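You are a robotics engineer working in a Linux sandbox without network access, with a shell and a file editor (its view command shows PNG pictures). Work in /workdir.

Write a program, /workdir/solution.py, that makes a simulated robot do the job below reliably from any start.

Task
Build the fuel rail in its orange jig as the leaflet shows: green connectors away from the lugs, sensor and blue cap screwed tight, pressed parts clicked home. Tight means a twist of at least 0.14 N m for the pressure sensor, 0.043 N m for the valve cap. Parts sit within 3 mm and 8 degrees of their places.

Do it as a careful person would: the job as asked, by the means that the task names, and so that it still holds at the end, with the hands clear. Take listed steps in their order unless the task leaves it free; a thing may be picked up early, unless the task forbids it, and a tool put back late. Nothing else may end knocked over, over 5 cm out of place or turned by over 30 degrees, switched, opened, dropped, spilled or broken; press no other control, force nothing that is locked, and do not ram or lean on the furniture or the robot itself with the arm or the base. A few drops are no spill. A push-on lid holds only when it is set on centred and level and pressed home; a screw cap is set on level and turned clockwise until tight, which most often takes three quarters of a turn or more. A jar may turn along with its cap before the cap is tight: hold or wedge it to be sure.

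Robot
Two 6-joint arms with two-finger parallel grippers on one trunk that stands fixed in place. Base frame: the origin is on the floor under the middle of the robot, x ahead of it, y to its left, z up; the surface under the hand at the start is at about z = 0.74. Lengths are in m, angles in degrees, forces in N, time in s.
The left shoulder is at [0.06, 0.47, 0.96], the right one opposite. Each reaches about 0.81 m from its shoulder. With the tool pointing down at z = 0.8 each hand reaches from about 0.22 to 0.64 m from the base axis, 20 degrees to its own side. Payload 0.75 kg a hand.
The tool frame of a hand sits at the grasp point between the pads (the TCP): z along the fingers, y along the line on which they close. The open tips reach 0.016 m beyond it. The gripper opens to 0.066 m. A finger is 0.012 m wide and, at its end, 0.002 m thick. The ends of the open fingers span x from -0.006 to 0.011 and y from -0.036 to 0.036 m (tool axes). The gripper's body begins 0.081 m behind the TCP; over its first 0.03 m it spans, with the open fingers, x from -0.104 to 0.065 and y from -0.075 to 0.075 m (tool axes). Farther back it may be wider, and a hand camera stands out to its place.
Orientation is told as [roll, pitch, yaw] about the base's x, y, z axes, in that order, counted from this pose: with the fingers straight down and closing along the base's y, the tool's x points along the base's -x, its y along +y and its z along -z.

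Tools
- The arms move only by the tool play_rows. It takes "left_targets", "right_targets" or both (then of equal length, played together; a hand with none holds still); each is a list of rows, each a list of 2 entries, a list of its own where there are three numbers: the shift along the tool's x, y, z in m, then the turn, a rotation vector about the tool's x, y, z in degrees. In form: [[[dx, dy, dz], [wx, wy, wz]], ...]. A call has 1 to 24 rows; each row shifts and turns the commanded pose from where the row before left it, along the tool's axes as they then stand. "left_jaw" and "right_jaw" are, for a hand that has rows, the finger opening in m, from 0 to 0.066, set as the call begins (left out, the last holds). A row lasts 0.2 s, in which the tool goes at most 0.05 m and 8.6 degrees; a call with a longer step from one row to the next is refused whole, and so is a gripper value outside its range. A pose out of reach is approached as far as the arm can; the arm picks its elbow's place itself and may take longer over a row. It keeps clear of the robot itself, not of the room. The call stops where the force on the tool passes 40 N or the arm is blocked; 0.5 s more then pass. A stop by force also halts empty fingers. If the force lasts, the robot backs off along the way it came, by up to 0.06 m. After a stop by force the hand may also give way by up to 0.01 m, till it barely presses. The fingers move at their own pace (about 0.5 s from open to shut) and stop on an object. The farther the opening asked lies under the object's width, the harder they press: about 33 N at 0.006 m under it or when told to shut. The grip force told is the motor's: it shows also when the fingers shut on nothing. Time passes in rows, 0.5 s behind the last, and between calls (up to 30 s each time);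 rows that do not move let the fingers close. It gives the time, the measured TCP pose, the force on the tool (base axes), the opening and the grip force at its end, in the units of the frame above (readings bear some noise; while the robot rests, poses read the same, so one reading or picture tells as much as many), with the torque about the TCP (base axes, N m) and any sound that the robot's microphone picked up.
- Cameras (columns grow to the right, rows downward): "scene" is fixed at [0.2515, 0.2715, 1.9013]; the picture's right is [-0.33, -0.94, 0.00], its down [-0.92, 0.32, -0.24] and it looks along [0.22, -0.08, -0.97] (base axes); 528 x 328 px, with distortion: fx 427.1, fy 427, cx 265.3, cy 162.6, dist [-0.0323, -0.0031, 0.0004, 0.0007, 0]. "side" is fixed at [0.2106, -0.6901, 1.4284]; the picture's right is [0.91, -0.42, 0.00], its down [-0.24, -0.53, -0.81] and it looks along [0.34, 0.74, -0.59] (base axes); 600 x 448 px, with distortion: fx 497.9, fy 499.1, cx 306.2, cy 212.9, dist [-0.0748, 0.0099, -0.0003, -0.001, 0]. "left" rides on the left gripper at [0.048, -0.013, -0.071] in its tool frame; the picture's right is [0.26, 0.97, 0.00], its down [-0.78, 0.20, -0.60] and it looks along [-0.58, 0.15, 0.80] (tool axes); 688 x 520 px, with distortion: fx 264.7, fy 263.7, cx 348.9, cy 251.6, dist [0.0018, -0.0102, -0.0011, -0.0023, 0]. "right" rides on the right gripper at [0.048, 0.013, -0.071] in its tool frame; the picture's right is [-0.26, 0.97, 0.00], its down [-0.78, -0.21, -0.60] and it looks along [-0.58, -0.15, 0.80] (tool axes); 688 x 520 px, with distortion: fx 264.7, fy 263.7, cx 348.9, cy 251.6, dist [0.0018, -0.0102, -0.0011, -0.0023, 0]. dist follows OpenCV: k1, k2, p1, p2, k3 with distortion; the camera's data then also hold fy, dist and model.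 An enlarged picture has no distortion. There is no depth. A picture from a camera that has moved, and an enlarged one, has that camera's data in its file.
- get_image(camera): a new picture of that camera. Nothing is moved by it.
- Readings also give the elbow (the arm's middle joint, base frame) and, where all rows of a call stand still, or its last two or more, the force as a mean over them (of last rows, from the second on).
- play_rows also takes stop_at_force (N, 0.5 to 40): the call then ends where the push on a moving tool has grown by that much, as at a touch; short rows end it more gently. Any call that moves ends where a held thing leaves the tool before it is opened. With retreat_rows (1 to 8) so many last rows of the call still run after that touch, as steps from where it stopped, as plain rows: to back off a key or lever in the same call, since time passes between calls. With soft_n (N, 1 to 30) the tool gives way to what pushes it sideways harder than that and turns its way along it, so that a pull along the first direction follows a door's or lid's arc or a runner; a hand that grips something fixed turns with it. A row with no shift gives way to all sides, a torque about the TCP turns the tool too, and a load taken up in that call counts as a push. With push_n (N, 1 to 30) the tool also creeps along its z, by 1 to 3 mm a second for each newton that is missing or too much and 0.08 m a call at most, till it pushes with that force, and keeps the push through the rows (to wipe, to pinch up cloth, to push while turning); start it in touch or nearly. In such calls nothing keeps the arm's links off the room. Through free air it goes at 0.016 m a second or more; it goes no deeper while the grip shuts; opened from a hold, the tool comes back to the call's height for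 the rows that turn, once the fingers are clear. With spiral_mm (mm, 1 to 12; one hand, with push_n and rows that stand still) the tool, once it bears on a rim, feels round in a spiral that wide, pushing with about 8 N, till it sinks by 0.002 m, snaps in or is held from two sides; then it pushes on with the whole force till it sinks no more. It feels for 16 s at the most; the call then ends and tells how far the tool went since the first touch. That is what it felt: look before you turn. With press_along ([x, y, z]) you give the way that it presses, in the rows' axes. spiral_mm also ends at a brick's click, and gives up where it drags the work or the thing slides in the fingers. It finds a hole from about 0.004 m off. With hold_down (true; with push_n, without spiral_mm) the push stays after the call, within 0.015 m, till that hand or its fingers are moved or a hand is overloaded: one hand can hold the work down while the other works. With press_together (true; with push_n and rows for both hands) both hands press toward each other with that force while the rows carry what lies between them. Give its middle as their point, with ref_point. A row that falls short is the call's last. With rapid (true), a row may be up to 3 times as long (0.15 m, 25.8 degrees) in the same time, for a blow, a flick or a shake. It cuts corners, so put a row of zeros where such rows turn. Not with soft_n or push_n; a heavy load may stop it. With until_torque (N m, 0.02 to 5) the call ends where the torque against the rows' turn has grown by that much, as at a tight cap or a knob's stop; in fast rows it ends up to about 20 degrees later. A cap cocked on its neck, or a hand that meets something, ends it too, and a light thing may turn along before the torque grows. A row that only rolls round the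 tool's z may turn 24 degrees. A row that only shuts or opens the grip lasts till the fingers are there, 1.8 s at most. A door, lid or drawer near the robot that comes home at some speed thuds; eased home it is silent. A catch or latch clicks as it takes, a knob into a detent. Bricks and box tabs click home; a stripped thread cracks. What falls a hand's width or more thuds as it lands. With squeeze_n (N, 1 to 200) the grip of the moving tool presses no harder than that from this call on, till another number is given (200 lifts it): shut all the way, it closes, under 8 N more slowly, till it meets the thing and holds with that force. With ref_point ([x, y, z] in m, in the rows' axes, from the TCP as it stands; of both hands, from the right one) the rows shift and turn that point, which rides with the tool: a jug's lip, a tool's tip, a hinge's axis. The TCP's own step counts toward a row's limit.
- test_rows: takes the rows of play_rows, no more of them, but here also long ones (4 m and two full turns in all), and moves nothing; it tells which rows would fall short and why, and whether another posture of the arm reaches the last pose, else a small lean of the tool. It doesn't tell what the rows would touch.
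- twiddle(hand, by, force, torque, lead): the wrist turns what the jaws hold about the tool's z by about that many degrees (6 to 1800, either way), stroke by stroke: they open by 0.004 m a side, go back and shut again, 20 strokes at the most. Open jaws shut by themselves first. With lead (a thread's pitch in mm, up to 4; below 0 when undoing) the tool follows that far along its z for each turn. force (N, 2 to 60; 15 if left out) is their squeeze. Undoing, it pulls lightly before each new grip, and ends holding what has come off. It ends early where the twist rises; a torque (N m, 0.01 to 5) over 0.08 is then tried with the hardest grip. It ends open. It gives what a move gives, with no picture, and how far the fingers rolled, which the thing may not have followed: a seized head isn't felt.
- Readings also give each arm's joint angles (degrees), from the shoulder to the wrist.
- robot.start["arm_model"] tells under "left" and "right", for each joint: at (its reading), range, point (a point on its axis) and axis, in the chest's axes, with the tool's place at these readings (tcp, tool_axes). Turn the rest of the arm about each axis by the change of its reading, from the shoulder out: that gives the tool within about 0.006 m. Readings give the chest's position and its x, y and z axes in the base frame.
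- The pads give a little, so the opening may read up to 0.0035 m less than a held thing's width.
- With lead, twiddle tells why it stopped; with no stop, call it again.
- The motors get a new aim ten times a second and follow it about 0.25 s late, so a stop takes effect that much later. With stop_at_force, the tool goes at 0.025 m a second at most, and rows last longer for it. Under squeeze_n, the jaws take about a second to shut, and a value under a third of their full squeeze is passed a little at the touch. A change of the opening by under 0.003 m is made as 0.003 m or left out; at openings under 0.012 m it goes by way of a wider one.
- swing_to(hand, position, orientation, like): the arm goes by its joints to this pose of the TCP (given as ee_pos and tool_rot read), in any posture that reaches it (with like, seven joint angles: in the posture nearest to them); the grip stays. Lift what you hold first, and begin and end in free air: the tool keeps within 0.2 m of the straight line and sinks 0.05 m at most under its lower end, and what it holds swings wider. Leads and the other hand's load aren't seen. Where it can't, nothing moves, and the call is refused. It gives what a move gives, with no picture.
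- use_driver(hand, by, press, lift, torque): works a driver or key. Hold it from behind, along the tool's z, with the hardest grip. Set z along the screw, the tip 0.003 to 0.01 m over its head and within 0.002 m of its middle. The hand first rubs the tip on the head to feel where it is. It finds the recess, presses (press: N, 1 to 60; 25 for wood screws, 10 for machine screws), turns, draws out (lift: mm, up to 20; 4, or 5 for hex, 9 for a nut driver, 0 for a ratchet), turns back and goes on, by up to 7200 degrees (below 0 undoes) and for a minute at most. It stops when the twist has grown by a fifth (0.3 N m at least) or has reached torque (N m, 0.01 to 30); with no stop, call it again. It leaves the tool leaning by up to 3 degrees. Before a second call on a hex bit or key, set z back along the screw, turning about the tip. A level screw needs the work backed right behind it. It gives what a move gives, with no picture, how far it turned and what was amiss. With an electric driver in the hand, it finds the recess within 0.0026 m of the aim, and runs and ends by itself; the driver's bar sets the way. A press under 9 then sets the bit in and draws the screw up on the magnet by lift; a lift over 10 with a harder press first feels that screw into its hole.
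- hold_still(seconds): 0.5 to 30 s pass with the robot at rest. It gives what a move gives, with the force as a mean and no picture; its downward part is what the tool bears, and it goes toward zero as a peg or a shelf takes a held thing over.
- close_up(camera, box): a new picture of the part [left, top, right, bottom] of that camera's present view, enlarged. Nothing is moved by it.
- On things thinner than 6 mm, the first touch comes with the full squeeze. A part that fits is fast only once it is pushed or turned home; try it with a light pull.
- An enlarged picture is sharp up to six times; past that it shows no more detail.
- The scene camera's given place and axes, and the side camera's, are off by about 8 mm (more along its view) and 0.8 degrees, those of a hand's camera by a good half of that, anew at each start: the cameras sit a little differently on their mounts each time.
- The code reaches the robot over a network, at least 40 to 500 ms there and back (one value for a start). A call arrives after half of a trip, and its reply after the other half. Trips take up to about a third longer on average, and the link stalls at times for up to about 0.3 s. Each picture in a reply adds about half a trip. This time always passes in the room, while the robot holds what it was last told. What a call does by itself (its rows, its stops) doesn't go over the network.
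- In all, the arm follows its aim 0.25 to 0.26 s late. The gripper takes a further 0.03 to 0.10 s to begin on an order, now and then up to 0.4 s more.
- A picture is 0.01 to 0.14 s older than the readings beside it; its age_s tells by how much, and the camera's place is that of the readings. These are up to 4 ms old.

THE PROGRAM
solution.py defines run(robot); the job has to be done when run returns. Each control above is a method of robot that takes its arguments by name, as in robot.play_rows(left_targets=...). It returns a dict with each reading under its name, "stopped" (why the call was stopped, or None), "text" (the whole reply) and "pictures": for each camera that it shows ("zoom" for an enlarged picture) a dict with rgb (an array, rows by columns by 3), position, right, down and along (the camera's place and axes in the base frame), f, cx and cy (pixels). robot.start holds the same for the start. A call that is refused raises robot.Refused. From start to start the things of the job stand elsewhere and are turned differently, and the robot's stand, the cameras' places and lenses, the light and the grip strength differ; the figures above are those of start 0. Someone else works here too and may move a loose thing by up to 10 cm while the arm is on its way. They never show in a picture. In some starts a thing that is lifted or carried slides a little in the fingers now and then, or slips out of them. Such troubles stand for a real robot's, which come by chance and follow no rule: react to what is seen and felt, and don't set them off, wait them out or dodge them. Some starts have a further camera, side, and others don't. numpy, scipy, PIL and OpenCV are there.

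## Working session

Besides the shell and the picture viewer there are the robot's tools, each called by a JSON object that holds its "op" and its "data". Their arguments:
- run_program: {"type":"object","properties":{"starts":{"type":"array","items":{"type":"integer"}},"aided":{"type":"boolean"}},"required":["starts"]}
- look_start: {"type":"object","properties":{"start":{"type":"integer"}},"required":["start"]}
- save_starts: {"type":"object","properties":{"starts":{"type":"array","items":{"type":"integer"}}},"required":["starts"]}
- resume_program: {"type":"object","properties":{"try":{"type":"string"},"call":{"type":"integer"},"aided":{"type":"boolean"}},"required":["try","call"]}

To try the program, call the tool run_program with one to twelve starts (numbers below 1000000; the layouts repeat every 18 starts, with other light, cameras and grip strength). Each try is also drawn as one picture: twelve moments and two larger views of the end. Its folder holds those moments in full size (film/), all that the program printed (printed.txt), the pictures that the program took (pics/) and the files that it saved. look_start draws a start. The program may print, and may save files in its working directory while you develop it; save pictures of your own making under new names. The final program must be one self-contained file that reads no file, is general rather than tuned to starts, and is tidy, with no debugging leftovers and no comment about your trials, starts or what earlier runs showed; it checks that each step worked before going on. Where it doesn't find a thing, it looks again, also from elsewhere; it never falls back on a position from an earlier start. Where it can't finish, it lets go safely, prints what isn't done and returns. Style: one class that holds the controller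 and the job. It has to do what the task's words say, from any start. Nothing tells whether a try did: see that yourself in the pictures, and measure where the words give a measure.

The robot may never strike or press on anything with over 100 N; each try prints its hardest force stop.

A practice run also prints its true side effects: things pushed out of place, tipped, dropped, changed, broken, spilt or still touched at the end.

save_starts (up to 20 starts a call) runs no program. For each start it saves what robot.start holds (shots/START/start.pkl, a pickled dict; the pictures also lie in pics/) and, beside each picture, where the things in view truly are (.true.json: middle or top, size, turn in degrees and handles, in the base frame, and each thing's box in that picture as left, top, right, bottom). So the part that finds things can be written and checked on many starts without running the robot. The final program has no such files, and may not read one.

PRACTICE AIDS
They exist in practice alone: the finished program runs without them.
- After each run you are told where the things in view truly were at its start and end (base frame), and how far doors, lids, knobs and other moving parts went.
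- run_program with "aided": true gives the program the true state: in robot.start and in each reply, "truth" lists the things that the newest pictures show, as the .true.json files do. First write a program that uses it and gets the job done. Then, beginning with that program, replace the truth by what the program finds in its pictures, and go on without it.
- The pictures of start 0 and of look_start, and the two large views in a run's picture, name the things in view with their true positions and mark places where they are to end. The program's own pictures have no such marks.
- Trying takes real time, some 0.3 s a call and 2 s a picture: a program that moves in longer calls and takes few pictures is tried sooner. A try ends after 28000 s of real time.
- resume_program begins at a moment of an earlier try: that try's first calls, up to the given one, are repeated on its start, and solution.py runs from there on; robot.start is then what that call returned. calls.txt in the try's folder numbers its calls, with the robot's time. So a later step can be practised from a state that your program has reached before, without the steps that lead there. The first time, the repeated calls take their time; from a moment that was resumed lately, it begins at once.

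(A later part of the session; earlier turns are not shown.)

```bash
cd /workdir && ls && ls src tmp dev && wc -l src/*.py && cat tmp/sim.py
```

```text
build.py
dev
mont.py
pics
runs
shots
solution.py
src
src_bak1
src_bak2
start0
tmp
dev:
__pycache__
common.py
exp1.py
exp10.py
exp2.py
exp3.py
exp4.py
exp40.py
exp5.py
exp6.py
exp7.py
exp8.py
exp9.py
full.py
geo.py
harness.py
job.py
kin.py
mod0.py
rig.py
survey.py

src:
a_base.py
b_shapes.py
c_vision.py
d_control.py
e_setup.py
f_find.py
g_handle.py
h_fit.py

tmp:
a.png
an1.py
an2.py
an3.npy
an3.py
an4.py
an5.py
an6.py
b.png
b1.txt
b2.txt
ba.pkl
ba.py
ba2.pkl
ba2.py
ba3.pkl
ba3.py
ba4.pkl
ba4.py
bench.py
cal1.pkl
cal1.py
cal2.py
col.py
crop.py
d0.png
d1.png
d1.py
d13.png
d2.png
d2.py
d3.py
d4.py
d5.py
d6.py
d7.png
d7.py
d8.py
d9.png
d9.py
e1.py
e2.py
e3.py
ed.py
fing.pkl
fing.py
fing2.pkl
fing2.py
fing3.pkl
fing3.py
fing3.txt
h0.png
h1.png
h13.png
h2.png
h7.png
h9.png
log.txt
m.png
m16.png
m17.png
m5.png
o1.txt
o2.py
o2.txt
o3.py
ortho.py
ov1.py
parts0.pkl
parts1.pkl
parts13.pkl
parts2.pkl
parts7.pkl
parts9.pkl
r_bus.png
r_rin.png
real.pkl
replay.py
s0.png
s1.png
s1.txt
s10.png
s13.png
s2.png
s3.png
s4.png
s5.png
s6.png
s7.png
s8.png
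s9.png
s9.txt
sc0.png
sc1.png
sc10.png
sc11.png
sc12.png
sc13.png
sc14.png
sc15.png
sc16.png
sc17.png
sc2.png
sc3.png
sc4.png
sc5.png
sc6.png
sc7.png
sc8.png
sc9.png
shape.py
sim.py
t1.py
t2.py
t3.py
t4.py
t5.py
t7.py
tape.py
tv.py
z00.png
z01.png
z02.png
z03.png
z04.png
z05.png
z06.png
z07.png
z08.png
z09.png
z10.png
z11.png
z12.png
z13.png
z14.png
   172 src/a_base.py
   332 src/b_shapes.py
   288 src/c_vision.py
   445 src/d_control.py
    62 src/e_setup.py
   190 src/f_find.py
   238 src/g_handle.py
   401 src/h_fit.py
  2128 total
"""Ideal-physics planner check: python3 tmp/sim.py [-v] seeds...  (seeds < 18: real layouts)"""
import sys; ARGS=sys.argv[1:]; sys.argv=['x']
exec(open('/workdir/tmp/bench.py').read())
VERBOSE='-v' in ARGS
REAL={}
def real(S):
    d,n0,n=survey_state(S); return d+'/state%04d.pkl'%n[-1]
class Sim(FuelRailJob):
    restore=classmethod(Dev.restore.__func__)
    def log(self,*a):
        self.events.append(' '.join(map(str,a)))
        if VERBOSE: print('   ',*a,flush=True)
    def anchor(self,arm): pass
    def call(self,*a,**k): pass
    def send(self,arm,aims,**k): return True
    def drive(self,arm,path,exact=False):
        path=self.spared(arm,path)
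        poses=np.array([self.pose(arm,q) for q in path])
        bad=[q for q in path if ((q<JOINT_LIMITS[0]-4*DEG)|(q>JOINT_LIMITS[1]+4*DEG)).any()]
        if bad: self.warn.append('limit %s %s'%(sys._getframe(1).f_code.co_name,(bad[0]/DEG).round()))
        room=self.headroom(poses,HAND_SKIN,1).min()
        if room<0: self.warn.append('hand hits %s %.0f %s'%(sys._getframe(1).f_code.co_name,room,self.events[-1:]))
        if sys._getframe(1).f_code.co_name=='travel':
            rooms=self.headroom(poses,self.riders(arm),1); room=rooms.min(); k=rooms.argmin()
            if room<0 and not (arm.held and arm.held.kind=='bush' and k>=len(poses)-2):
                pts=carried(poses[k],self.riders(arm)); j=(pts[:,2]-self.heights(pts,1)).argmin()
                self.warn.append('travel hits %.0f %s row %d/%d at %s rider %s'%(room,self.events[-1:],k,len(poses),r1(pts[j]),r1(self.riders(arm)[j])))
        arm.q=path[-1]; self.moves+=1
        return True
    def move(self,arm,goal,step=20.0,exact=False):
        ok=super().move(arm,goal,step,exact)
        e=np.linalg.norm((self.pose(arm)-goal)[:3,3])
        if exact and e>2: self.warn.append('short %s %.0f'%(sys._getframe(1).f_code.co_name,e))
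        return ok
    def grip(self,arm,opening,**k):
        arm.jaw=opening; arm.opening=opening if opening else self.width
    def picture(self,arm,*a,**k): return Record(pose=self.pose(arm)@arm.camera)
    def follow(self,view,shape,pose,doubt,blockers): return Record(pose=pose,merit=0.8)
    def survey(self,*a): self.log('survey')
    def close_on(self,arm,part,grasp,pose):
        g=grasps_of(part.kind); self.width=g.widths[grasp]
        self.log('close',part.kind,arm.name,r1(pose[:3,3]),'w',g.widths[grasp],'end',g.ends[grasp],'lean',round(g.leans[grasp]/DEG))
        self.grips+=1
        return super().close_on(arm,part,grasp,pose)
    def push(self,arm,goal,point,depth,most):
        self.move(arm,goal,5,True); self.clicked=most>9; self.log('push',arm.name,(arm.q/DEG).round()); return 0.0
    def bear(self,*a): pass
    def look_for(self,part): self.log('look_for',part.kind,r1(part.pose[:3,3]),(self.arms[1].q/DEG).round())
    def shove(self,part):
        self.log('SHOVE',part.kind,r1(part.pose[:3,3])); self.warn.append('shove '+part.kind); super().shove(part)
    def tucked(self,arm,shoulder):
        p=super().tucked(arm,shoulder); q=None if p is None else self.joints(arm,p)[0]
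        self.log('tuck from',(arm.q/DEG).round(),'to',None if p is None else ((q/DEG).round(),'load %.2f roll %.0f'%(shoulder_load(q,4.0),slant(p@arm.held.in_hand)/DEG),r1(p[:3,3])))
        if p is None: self.warn.append('no tuck')
        return p
    def plan_cant(self,step):
        s=super().plan_cant(step)
        if s is not None: self.log('cant',r1(s[:3,2]),r1(slant(s)/DEG))
        return s
    def travel(self,arm,goal,exact=False,alone=True):
        ok=super().travel(arm,goal,exact,alone)
        e=np.linalg.norm((self.pose(arm)-goal)[:3,3])
        if e>4 and sys._getframe(1).f_code.co_name!='hand_over': self.warn.append('travel short %s %.0f'%(sys._getframe(1).f_code.co_name,e))
        return ok
    def screw(self,arm,step,seat,height):
        a,b=self.spin_range(arm,seat); self.log('range',round((a-b)/DEG))
        if a-b<85*DEG: self.warn.append('small range %d'%((a-b)/DEG))
        return True
    def inspect(self,arm,step):
        step.part.pose=step.seat; return np.zeros(5)
    def put_down(self,arm,fitting):
        part=arm.held; r=super().put_down(arm,fitting); self.log('put',r,None if part.pose is None else r1(part.pose[:3,3])); return r
    def set_aside(self,part):
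        self.log('ASIDE',part.kind,r1(part.pose[:3,3])); self.asides+=1; return super().set_aside(part)
    def perform(self,step):
        self.log('STEP',step.kind,step.seat[:2,3]); g=self.grips; ok=super().perform(step)
        if step.kind=='rail': self.rail_grips=sum(e.startswith('close rail') for e in self.events)
        return ok
def layout(seed):
    r=R(); r.start=pickle.load(open(os.path.dirname(real(0))+'/tape.pkl','rb'))[2]
    job=Sim.restore(r,real(seed%18))
    if not REAL:
        REAL.update(pickle.load(open('/workdir/tmp/real.pkl','rb')) if os.path.exists('/workdir/tmp/real.pkl') else {})
    if not REAL:
        for S in range(18):
            for p in offline(real(S)).parts:
                if p.pose is not None: REAL.setdefault(p.kind,[]).append(p.pose)
        pickle.dump(REAL,open('/workdir/tmp/real.pkl','wb'))
    rng=np.random.default_rng(seed)
    if seed==10: [p for p in job.parts if p.pose is None][0].pose=shift(-24,91,8.9)@turn('z',1.5)@turn('y',np.pi/2)
    if seed>=18:
        for p in job.parts: p.pose=None
        for p in job.parts:
            for _ in range(1000):
                pose=REAL[p.kind][rng.integers(len(REAL[p.kind]))].copy()
                mid=carried(pose,p.drawing.middle); s=15 if p.kind=='rail' else 40
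                yaw=rng.normal(0,0.08)+np.pi*(rng.random()<0.2) if p.kind=='rail' else rng.uniform(0,7)
                pose=shift(*(mid[:2]+rng.normal(0,s,2)))@turn('z',yaw)@shift(*-mid[:2])@pose
                pts=carried(pose,p.drawing.skin); low=pts[:,2].min()
                g=job.ground(carried(pose,p.drawing.middle)); pose=shift(z=g-low)@pose; pts=carried(pose,p.drawing.skin)
                if (job.heights(pts,3)<=g).all() and job.on_bench(pts,25).all() and min(np.linalg.norm(job.shoulder(a)[:2]-pose[:2,3]) for a in job.arms)<740:
                    p.pose=pose; break
    job.events,job.warn,job.moves,job.grips,job.asides,job.rail_grips=[],[],0,0,0,0
    job.get_ready=lambda: True
    for a in job.arms: a.held=None
    return job
if ARGS and ARGS[-1].isdigit():
  import io,contextlib
  for seed in [int(a) for a in ARGS if a.isdigit()]:
    job=layout(seed); t=time.process_time(); out=io.StringIO()
    with contextlib.redirect_stdout(sys.stdout if VERBOSE else out):
        try: job.run()
        except Exception: print(traceback.format_exc()[-700:])
    left=[s for s in job.steps if not s.done]
    print(seed,'OK' if not left else 'FAIL at %s %s'%(left[0].kind,left[0].seat[:2,3]),'%.0fs'%(time.process_time()-t),'grips',job.grips,'rail',job.rail_grips,'asides',job.asides,job.warn[:4],out.getvalue() if 'Error' in out.getvalue() else '',flush=True)
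```

```bash
cd /workdir && cat src/h_fit.py
```

```text
    # ------------------------------------------------------------ fitting

    @staticmethod
    def target(step):
        """The pose that the hand has to bring a step's part to."""
        return step.seat if step.cant is None else step.seat @ step.cant

    def seat_poses(self, arm, step):
        """The tool poses at which the held part is in its seat, and the effort of each."""
        part, grasps = arm.held, grasps_of(arm.held.kind)
        poses = self.target(step) @ (SPINS[:1] if part.kind in KEYED else SPINS) @ inverse(part.in_hand)
        lean = np.arctan2(-part.in_hand[0, 2], -part.in_hand[2, 2])
        drawback = grasps.drawbacks[part.grasp] + self.askew(part.kind, lean)
        costs = self.over_a_stroke(part.kind, self.delivery_effort(arm, poses))
        return poses, costs + (drawback if grasps.ends[part.grasp] == TOP else np.inf)

    @staticmethod
    def host_doubt(step):
        """How far the thing that takes a part may be from its drawn place."""
        shape, host = step.host
        to_middle = adjoint(shift(*-shape.middle) @ inverse(host) @ step.seat)
        return to_middle @ scatter((0.8, 0.8, 0.3), 2.0 if shape is DRAWINGS['injector'] else 0.3) @ to_middle.T

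    def around(self, step):
        """All that may hide some of a step's host."""
        return [(shape, pose) for shape, pose in self.fixed + self.blockers()
                if not (shape is step.host[0] and np.allclose(pose, step.host[1], atol=3))]

    def take_aim(self, arm, step):
        """Holds the part just over its seat and looks at both; gives the seat's pose as this arm has to reckon it."""
        part, (poses, costs) = arm.held, self.seat_poses(arm, step)
        seat = poses[np.argmin(costs + 0.1 * abs(self.joints(arm, poses)[0] - arm.q).max(1))] @ part.in_hand
        shape, host = step.host
        on_host, above = inverse(host) @ seat, shift(y=2.0 * (part.kind == 'bush'), z=step.depth + 9)
        if not self.travel(arm, above @ seat @ inverse(part.in_hand)):
            over_seat = np.linalg.norm((self.pose(arm) @ part.in_hand - seat)[:2, 3]) < 20
            return seat if self.slipped(arm) and over_seat else None
        for _ in range(3):
            before = part.in_hand
            view = self.picture(arm, np.vstack([self.framing(part, self.pose(arm) @ before, 8),
                                                self.framing(part, seat, 14)]), 1.0 if part.kind == 'rail' else 2.5)
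            if self.slipped(arm):
                break
            if not self.examine_held(arm, view):
                return self.set_down(arm)
            if apart(before, part.in_hand, 10, 10):
                return None
            pose = view.pose @ inverse(arm.camera) @ part.in_hand
            if part.kind != 'rail':
                fit = self.follow(view, shape, host, self.host_doubt(step), self.around(step) + [(part.drawing, pose)])
                seat = frame(seat[:3, :3], (fit.pose @ on_host)[:3, 3]) if fit.merit > LIKELY else seat
            miss = difference(above @ seat, pose)
            if np.linalg.norm(miss[:2]) < 3 and np.linalg.norm(miss[3:]) < 3 * DEG:
                break
            self.move(arm, above @ seat @ inverse(part.in_hand), 8)
        return seat

    def miss(self, arm, goal, point):
        """How far a point of the tool frame is from where it would be with the tool at the goal."""
        return carried(self.pose(arm), point) - carried(goal, point)

    def bear(self, arm, goal, point, force):
        """Pushes down at a point of the tool frame with about this force, along the line that leads to the goal."""
        q, lower = self.joints(arm, shift(z=self.miss(arm, goal, point)[2] - np.array([0, 3])) @ goal)[0]
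        way = np.sign(lower - arm.q) * (abs(lower - arm.q) > 0.05 * DEG)
        self.send(arm, [q - self.lag(arm, q, way) + self.yielding(arm, q, (0, 0, -force), point)] * 3)

    def hover(self, arm, goal, point, tolerance):
        """Comes down to a pose; as the joints' friction scatters the arm, this is repeated till a point is over its aim."""
        for attempt in range(8):
            self.drive(arm, self.straight(arm, shift(z=7) @ goal, goal, 2.4), True)
            miss = np.linalg.norm(self.miss(arm, goal, point) * (1, 1, 0.2))
            if miss < tolerance * (1 + attempt / 6) or self.slipped(arm):
                break
            self.move(arm, shift(z=7) @ goal)

    def push(self, arm, goal, point, depth, most):
        """Feeds down the last stretch to the goal with a rising force, till it clicks; gives the height that is left."""
        force, self.clicked = 3.0, False
        if self.miss(arm, goal, point)[2] > depth + 2:
            self.hover(arm, shift(z=depth + 2) @ goal, point, 1.1)
        height = self.miss(arm, goal, point)[2]
        while force <= (most if height < depth - RIM else min(most, 11)) and height > (-4 if most > 9 else -1.5):
            if self.clicked or self.slipped(arm):
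                break
            self.bear(arm, goal, point, force)
            before, height = height, self.miss(arm, goal, point)[2]
            force += 0 if before - height > 1 else 2 if force < 9 else 3
        self.anchor(arm)
        return height

    def spin_path(self, arm, pose, start, end):
        """The joint path that turns the held part, at this pose, about its axis from one angle to another."""
        angles = np.linspace(start, end, int(abs(end - start) / (7.6 * DEG)) + 2)[1:]
        return list(self.joints(arm, pose @ turn('z', angles) @ inverse(arm.held.in_hand))[0])

    def stroke(self, arm, pose, start, end, push=0.0):
        """Turns the hand clockwise about the part's axis; gives the torque, in N m, that the wrist reads at the end."""
        self.send(arm, self.aims(arm, self.spin_path(arm, pose, start, end), push)[0])
        return -arm.told[:3, 2] @ self.reading[arm.name + '_torque']

    def spin_range(self, arm, seat):
        """The angles between which the arm can turn the held part with ease, half a turn apart at most."""
        angles = np.arange(-12, 13) * 15 * DEG
        costs = self.delivery_effort(arm, seat @ turn('z', angles) @ inverse(arm.held.in_hand))
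        _, low, high = min((costs[i:j + 1].max() - 0.3 * (j - i) + 0.02 * i, i, j)
                           for i in range(13) for j in range(max(12, i + 3), i + 13))
        return angles[high], angles[low]

    def screw(self, arm, step, seat, height):
        """Screws the held part down stroke by stroke till the fingers slip on it; tells whether it is tight."""
        part, opening = arm.held, grasps_of(arm.held.kind).openings[arm.held.grasp]
        (high, low), pitch = self.spin_range(arm, seat), PITCHES[part.kind] / (2 * np.pi)
        pose, slips = shift(z=height) @ seat, 0
        self.stroke(arm, pose, 0, low, push=3)
        self.anchor(arm)
        self.grip(arm, opening)
        self.drive(arm, self.spin_path(arm, pose, low, low + 30 * DEG))
        idle = self.stroke(arm, pose, low + 30 * DEG, low)
        for _ in range(int((height / pitch + 3 * np.pi) / (high - low)) + 2):
            height = max(height - pitch * (high - low), 0.5)
            pose, arm.jaw = shift(z=height) @ seat, opening
            self.anchor(arm)
            self.drive(arm, [arm.q] * 3 + self.spin_path(arm, pose, low, high))
            self.grip(arm, 0.0)
            twist = self.stroke(arm, pose, high, low) - idle
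            slips = slips + 1 if twist > SLIP_TWIST and not self.slipped(arm) else 0
            if slips == 2:
                return part.kind == 'valve cap' or self.tighten(arm, seat, min(high, low + 90 * DEG), low, idle)
        return False

    def tighten(self, arm, seat, start, end, idle):
        """Takes the sensor by its hexagon and turns it in small steps till the twist is well over what is asked."""
        in_hand = arm.held.in_hand
        pose = shift(z=HEXAGON_HEIGHT - carried(inverse(in_hand), (PAD_X, 0, BITES[0][0]))[2]) @ seat
        self.anchor(arm)
        self.grip(arm, HEXAGON_OPENING)
        self.drive(arm, self.spin_path(arm, seat, end, start))
        self.move(arm, pose @ turn('z', start) @ inverse(in_hand), 4, True)
        self.grip(arm, 0.0)
        angles = np.arange(start, end, -4 * DEG)
        tight = any(self.stroke(arm, pose, a, b) - idle > SENSOR_TWIST for a, b in zip(angles, angles[1:]))
        self.grip(arm, HEXAGON_OPENING)
        return tight

    def inspect(self, arm, step):
        """Looks at the part that was left in a seat; gives its offset from the seat, measured against its host."""
        part, (shape, host) = step.part, step.host
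        view = self.picture(arm, self.framing(part, part.pose, 14), 1.5 if part.kind == 'rail' else 3)
        base = self.follow(view, shape, host, self.host_doubt(step), self.around(step))
        error = base.pose @ inverse(host) if base.merit > LIKELY else np.eye(4)
        lean, spin = 1.0 if step.cant is None else 8.0, 1.0 if part.kind in KEYED else 15.0
        to_middle = adjoint(shift(z=5 - part.drawing.middle[2]))
        doubt = to_middle @ scatter((0.6, 0.6, 1.5), (lean, lean, spin)) @ to_middle.T
        poses = error @ np.array([part.pose, step.seat, self.target(step)])
        fit = self.follow(view, part.drawing, poses, doubt, self.fixed + self.blockers(part))
        if fit.merit < LIKELY:
            return None
        part.pose = inverse(error) @ fit.pose
        offset = difference(step.seat, part.pose)
        return np.r_[offset[:3], slant(part.pose), offset[5] * (part.kind in KEYED)]

    def check(self, arm, step, home):
        """Decides from a look at it whether a step is done, or its part is to be pressed again, or has gone astray."""
        part, offset = step.part, self.inspect(arm, step)
        if offset is None and home:
            step.done = True
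        elif offset is None:
            step.part = None
            self.look_for(part)
        elif np.linalg.norm(offset[:3]) < 2.2 and abs(offset[3:]).max() < (1.5 if part.kind == 'rail' else 6) * DEG:
            step.done = home or part.kind in LAID
        elif part.kind == 'rail' or np.linalg.norm(offset[:2]) > 4 or offset[3] > 35 * DEG:
            step.part = None
        if step.done and part.kind in KEYED:
            part.pose = step.seat

    def stand_up(self, arm, step):
        """Opens the fingers at a part that stands aslant in its hole, and nudges its head over its foot."""
        lean, width = step.cant[:3, 2] * (1, 1, 0), arm.opening
        self.grip(arm, grasps_of(step.kind).openings[arm.held.grasp])
        self.move(arm, shift(*-13 * lean - (arm.opening - width) / 2 * unit(lean)) @ self.pose(arm), 2)

    def fit(self, arm, step, seat):
        """Lays, presses or screws the held part into its seat, and checks it; one that won't go in is kept in hand."""
        part, depth = arm.held, step.depth - (self.target(step) - step.seat)[2, 3]
        most = PUSHES.get(part.kind, 30) if step.cant is None else 5
        height = self.push(arm, seat @ inverse(part.in_hand), part.in_hand[:3, 3], depth, most)
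        home = self.clicked
        if self.slipped(arm):
            height = 0.0
        elif not home and height > depth - RIM:
            self.move(arm, shift(z=10) @ self.pose(arm), 5)
            return
        elif part.kind in PITCHES:
            home = self.screw(arm, step, seat, height)
            self.anchor(arm)
        elif step.cant is not None and not home:
            self.stand_up(arm, step)
        spun = turn('z', np.arctan2(seat[1, 0], seat[0, 0]))
        step.part, part.pose = part, shift(z=0 if home else max(height, 0)) @ step.seat @ spun
        self.let_go(arm, 50 if part.kind in ('rail', 'sensor') else 35)
        self.check(arm, step, home)

    def press(self, step):
        """Presses a part that stands loose in its seat home with the tip of one finger."""
        part, count = step.part, 1500
        top, astray = [carried(pose, (0, 0, part.drawing.corners[:, 2].max())) for pose in (step.seat, part.pose)]
        poses = hand_turns(self.rng, count, 35)
        points = np.c_[PAD_X + np.clip(-40 * poses[:, 2, 0], -4, 4), self.rng.choice((-1, 1), count) * (OPEN / 2 + 1),
                       np.full(count, TIP)]
        poses[:, :3, 3] = top - (poses[:, :3, :3] @ points[:, :, None])[:, :, 0]
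        costs = np.array([self.effort(arm, poses, (OPEN, OPEN), part) + 8 * abs(poses[:, 2, 1]) +
                          0.3 * abs(self.joints(arm, poses)[0] - arm.q).max(1) for arm in self.arms])
        index, k = np.unravel_index(costs.argmin(), costs.shape)
        arm, touch = self.arms[index], shift(*astray - top) @ poses[k]
        arm.jaw = OPEN
        if costs.min() < np.inf and self.travel(arm, shift(z=15) @ touch):
            self.move(arm, shift(z=1) @ touch, 3, True)
            self.bear(arm, touch, points[k], 4)
            self.push(arm, poses[k], points[k], step.depth + 10, 36)
            self.move(arm, self.pose(arm) @ shift(z=-35), 12)
            self.check(arm, step, self.clicked)

    # ------------------------------------------------------------ the job

    def loose(self, kind=None):
        return [part for part in self.parts if kind in (None, part.kind) and
                not any(step.part is part for step in self.steps)]

    def last_step(self, part):
        """The number of the last step that may need this part."""
        return max(k for k, step in enumerate(self.steps) if step.kind == part.kind)

    def room_at(self, part, offset=(0, 0, 0)):
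        """The least effort of gripping a part where it lies, or beside that place."""
        grasps = grasps_of(part.kind)
        poses = shift(*offset) @ part.pose @ inverse(grasps.poses)
        return min((self.effort(arm, poses, grasps.spans, part) + grasps.drawbacks).min() for arm in self.arms)

    def set_down(self, arm):
        """Empties a hand onto the table."""
        for _ in range(3):
            if self.still_holds(arm):
                self.put_down(arm, self.fitting_efforts(arm.held, self.steps[self.last_step(arm.held)].seat))

    def set_aside(self, part):
        """Moves a part to a free place on the table."""
        for _ in range(3):
            arm = self.pick(part, self.fitting_efforts(part, self.steps[self.last_step(part)].seat))
            if arm:
                return self.set_down(arm)

    def make_way(self):
        """Moves the parts that lie in the way of the work, or that would be hard to get at by the time they're needed."""
        for part in self.loose():
            if part.pose is None or part.kind == 'rail' or (abs(part.pose[:2, 3]) > (330, 170)).any():
                continue
            points = carried(part.pose, part.drawing.skin)
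            cover, effort = self.heights(points, 5, part), self.room_at(part)
            with self.as_built([step for step in self.steps[:self.last_step(part)] if not step.done]):
                hindered = (self.heights(points, 5, part) > cover).any() or self.room_at(part) > effort + SETTING
            if hindered:
                self.set_aside(part)

    def plan_shove(self, part, way):
        """The effort, the arm and the first pose of a stroke of the shut fingers that moves a part this way."""
        points, count = carried(part.pose, part.drawing.skin), 40000
        sunk = [(self.heights(points + gone * way, 0, part) > points[:, 2] + 1).mean() for gone in (0, 8, 20)]
        starts, options = hand_turns(self.rng, count, 52), [(np.inf, None, None)]
        starts[:, :3, 3] = self.rng.choice(points, count) - self.rng.uniform(4, 14, (count, 1)) * way - \
            starts[:, :3, :3] @ (PAD_X, 0, TIP)
        hulls, tips = [carried(part.pose, hull) for hull in part.drawing.hulls], fingers(0)[fingers(0)[:, 2] > -8]
        for arm in self.arms if max(sunk) < sunk[0] + 0.04 else ():
            poses = starts[self.joints(arm, starts)[1] & (starts[:, 2, 3] > 0)][:1500]
            costs = np.max([self.effort(arm, shift(*gone * way) @ poses, (0, 0), part) for gone in (0, 15, 30)], axis=0)
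            rows = np.argsort(costs)[:500]
            spots = tips @ np.swapaxes(poses[rows, :3, :3], 1, 2) + poses[rows, None, :3, 3]
            gaps, bites = [distance_from(hulls, spots + gone * way).min(1) for gone in (0, 12)]
            costs = costs[rows] + np.maximum(bites + 4, 0) - 3 * way @ unit(self.shoulder(arm) - points.mean(0))
            options += [(cost, arm, pose) for cost, pose, fit in zip(costs, poses[rows], (gaps > 1.5) & (bites < -2)) if fit]
        return min(options, key=lambda option: option[0])

    def shove(self, part):
        """Pushes a part that no hand can grip a little way along the table."""
        options = []
        for way in SPINS[::2, :3, 0]:
            cost, arm, start = self.plan_shove(part, way)
            if cost < np.inf:
                options.append((cost + min(self.room_at(part, 20 * way), 15) + self.rng.uniform(0, 1.5), way, arm, start))
        if not options:
            return
        (_, way, arm, start), before = min(options, key=lambda option: option[0]), part.pose
        arm.jaw = OPEN
        self.travel(arm, self.standoff(arm, start, part))
        if self.examine(arm, part):
            start, arm.jaw = shift(*(part.pose - before)[:2, 3]) @ start, 0.0
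            if self.travel(arm, shift(z=30) @ start) and self.move(arm, start, 6, True):
                self.move(arm, shift(*30 * way) @ start, 3)
                self.move(arm, shift(z=40) @ self.pose(arm), 12)
                part.pose = shift(*22 * way) @ part.pose
            self.grip(arm, OPEN)
        self.look_for(part)

    def free(self, part):
        """Makes room for the fingers at a part: its nearest neighbour is moved away, or else the part itself."""
        points = carried(part.pose, part.drawing.skin)
        gaps = [(distance_from([carried(other.pose, hull) for hull in other.drawing.hulls], points).min(), other)
                for other in self.loose() if other is not part and other.pose is not None and other.kind != 'rail']
        for gap, other in sorted(gaps, key=lambda pair: pair[0]):
            if gap < 30 and self.room_at(other) < 8:
                return self.set_aside(other)
        return self.shove(part)

    def fetch(self, step):
        """Gets a part for a step into a hand that can fit it; gives that arm."""
        searches = meetings = 0
        for _ in range(14):
            arm = next((arm for arm in self.arms if self.still_holds(arm)), None)
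            known = [part for part in self.loose(step.kind) if part.pose is not None]
            fitting = self.fitting_efforts(self.loose(step.kind)[0], self.target(step))
            if arm:
                own = self.seat_poses(arm, step)[1].min()
                if own < fitting.min() + SETTING + 1:
                    return arm
                meetings += 1
                by_foot = grasps_of(step.kind).ends[arm.held.grasp] == FOOT
                meeting = self.plan_meeting(arm, fitting) if by_foot and meetings % 4 else None
                if meeting and meeting.cost < np.inf and meeting.fitting < fitting.min() + SETTING + 2:
                    self.hand_over(arm, meeting)
                elif not self.put_down(arm, fitting) and own < np.inf:
                    return arm
            elif len(known) < len(self.loose(step.kind)) and searches < (1 if known else 3):
                searches += 1
                self.survey()
            elif known:
                efforts = [self.picking_efforts(part, part.pose, fitting).min() for part in known]
                self.pick(known[np.argmin(np.minimum(efforts, self.rng.uniform(40, 50, len(known))))], fitting)
        return None

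    def plan_cant(self, step):
        """Where no hand can bring a bush in upright, it is stood aslant in the mouth of its hole; gives that slant."""
        part = self.loose(step.kind)[0]
        best, least = None, self.fitting_efforts(part, step.seat).min()
        for tilt, heading in product((8, 14, 20, 26) if step.kind == 'bush' else (), range(0, 181, 15)):
            cant, drawback = shift(z=7.8) @ turn('z', heading * DEG) @ turn('y', tilt * DEG) @ shift(z=-4), 4 + tilt / 5
            if least > drawback:
                cost = drawback + self.fitting_efforts(part, step.seat @ cant).min()
                best, least = (cant, cost) if cost < least else (best, least)
        return best

    def refit(self, step):
        """Grips a part again that stands in its seat but isn't home, and fits it from there."""
        part, seat = step.part, step.part.pose.copy()
        arm = self.take(part, self.fitting_efforts(part, step.seat))
        step.part = part if part.pose is not None and np.allclose(part.pose[:2, 3], seat[:2, 3], atol=3) else None
        if arm:
            seat = self.pose(arm) @ part.in_hand
            self.fit(arm, step, shift(*seat[:2, 3], step.seat[2, 3]) @ turn('z', np.arctan2(seat[1, 0], seat[0, 0])))

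    def perform(self, step):
        """Carries out one step, in several attempts if need be; tells whether it is done."""
        self.make_way()
        step.cant = self.plan_cant(step)
        for _ in range(9):
            if step.part and step.kind in (*PITCHES, 'ring'):
                self.refit(step)
            elif step.part:
                self.press(step)
            else:
                arm = self.fetch(step)
                if arm is None:
                    break
                seat = self.take_aim(arm, step)
                if seat is not None:
                    self.fit(arm, step, seat)
            if step.done:
                break
        return step.done

    def run(self):
        try:
            if self.get_ready():
                for _ in range(2):
                    if any(part.pose is None for part in self.parts):
                        self.survey()
                all(self.perform(step) for step in self.steps)
        except self.robot.Refused as refusal:
            print('The robot refused a move:', refusal)
        with suppress(self.robot.Refused):
            for arm in self.arms:
                self.set_down(arm)
            for arm in self.arms:
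                self.park(arm)
        missing = [step.kind for step in self.steps if not step.done]
        print('Not done: ' + ', '.join(missing) + '.' if missing else 'The fuel rail is built.')


def run(robot):
    FuelRailJob(robot).run()
```

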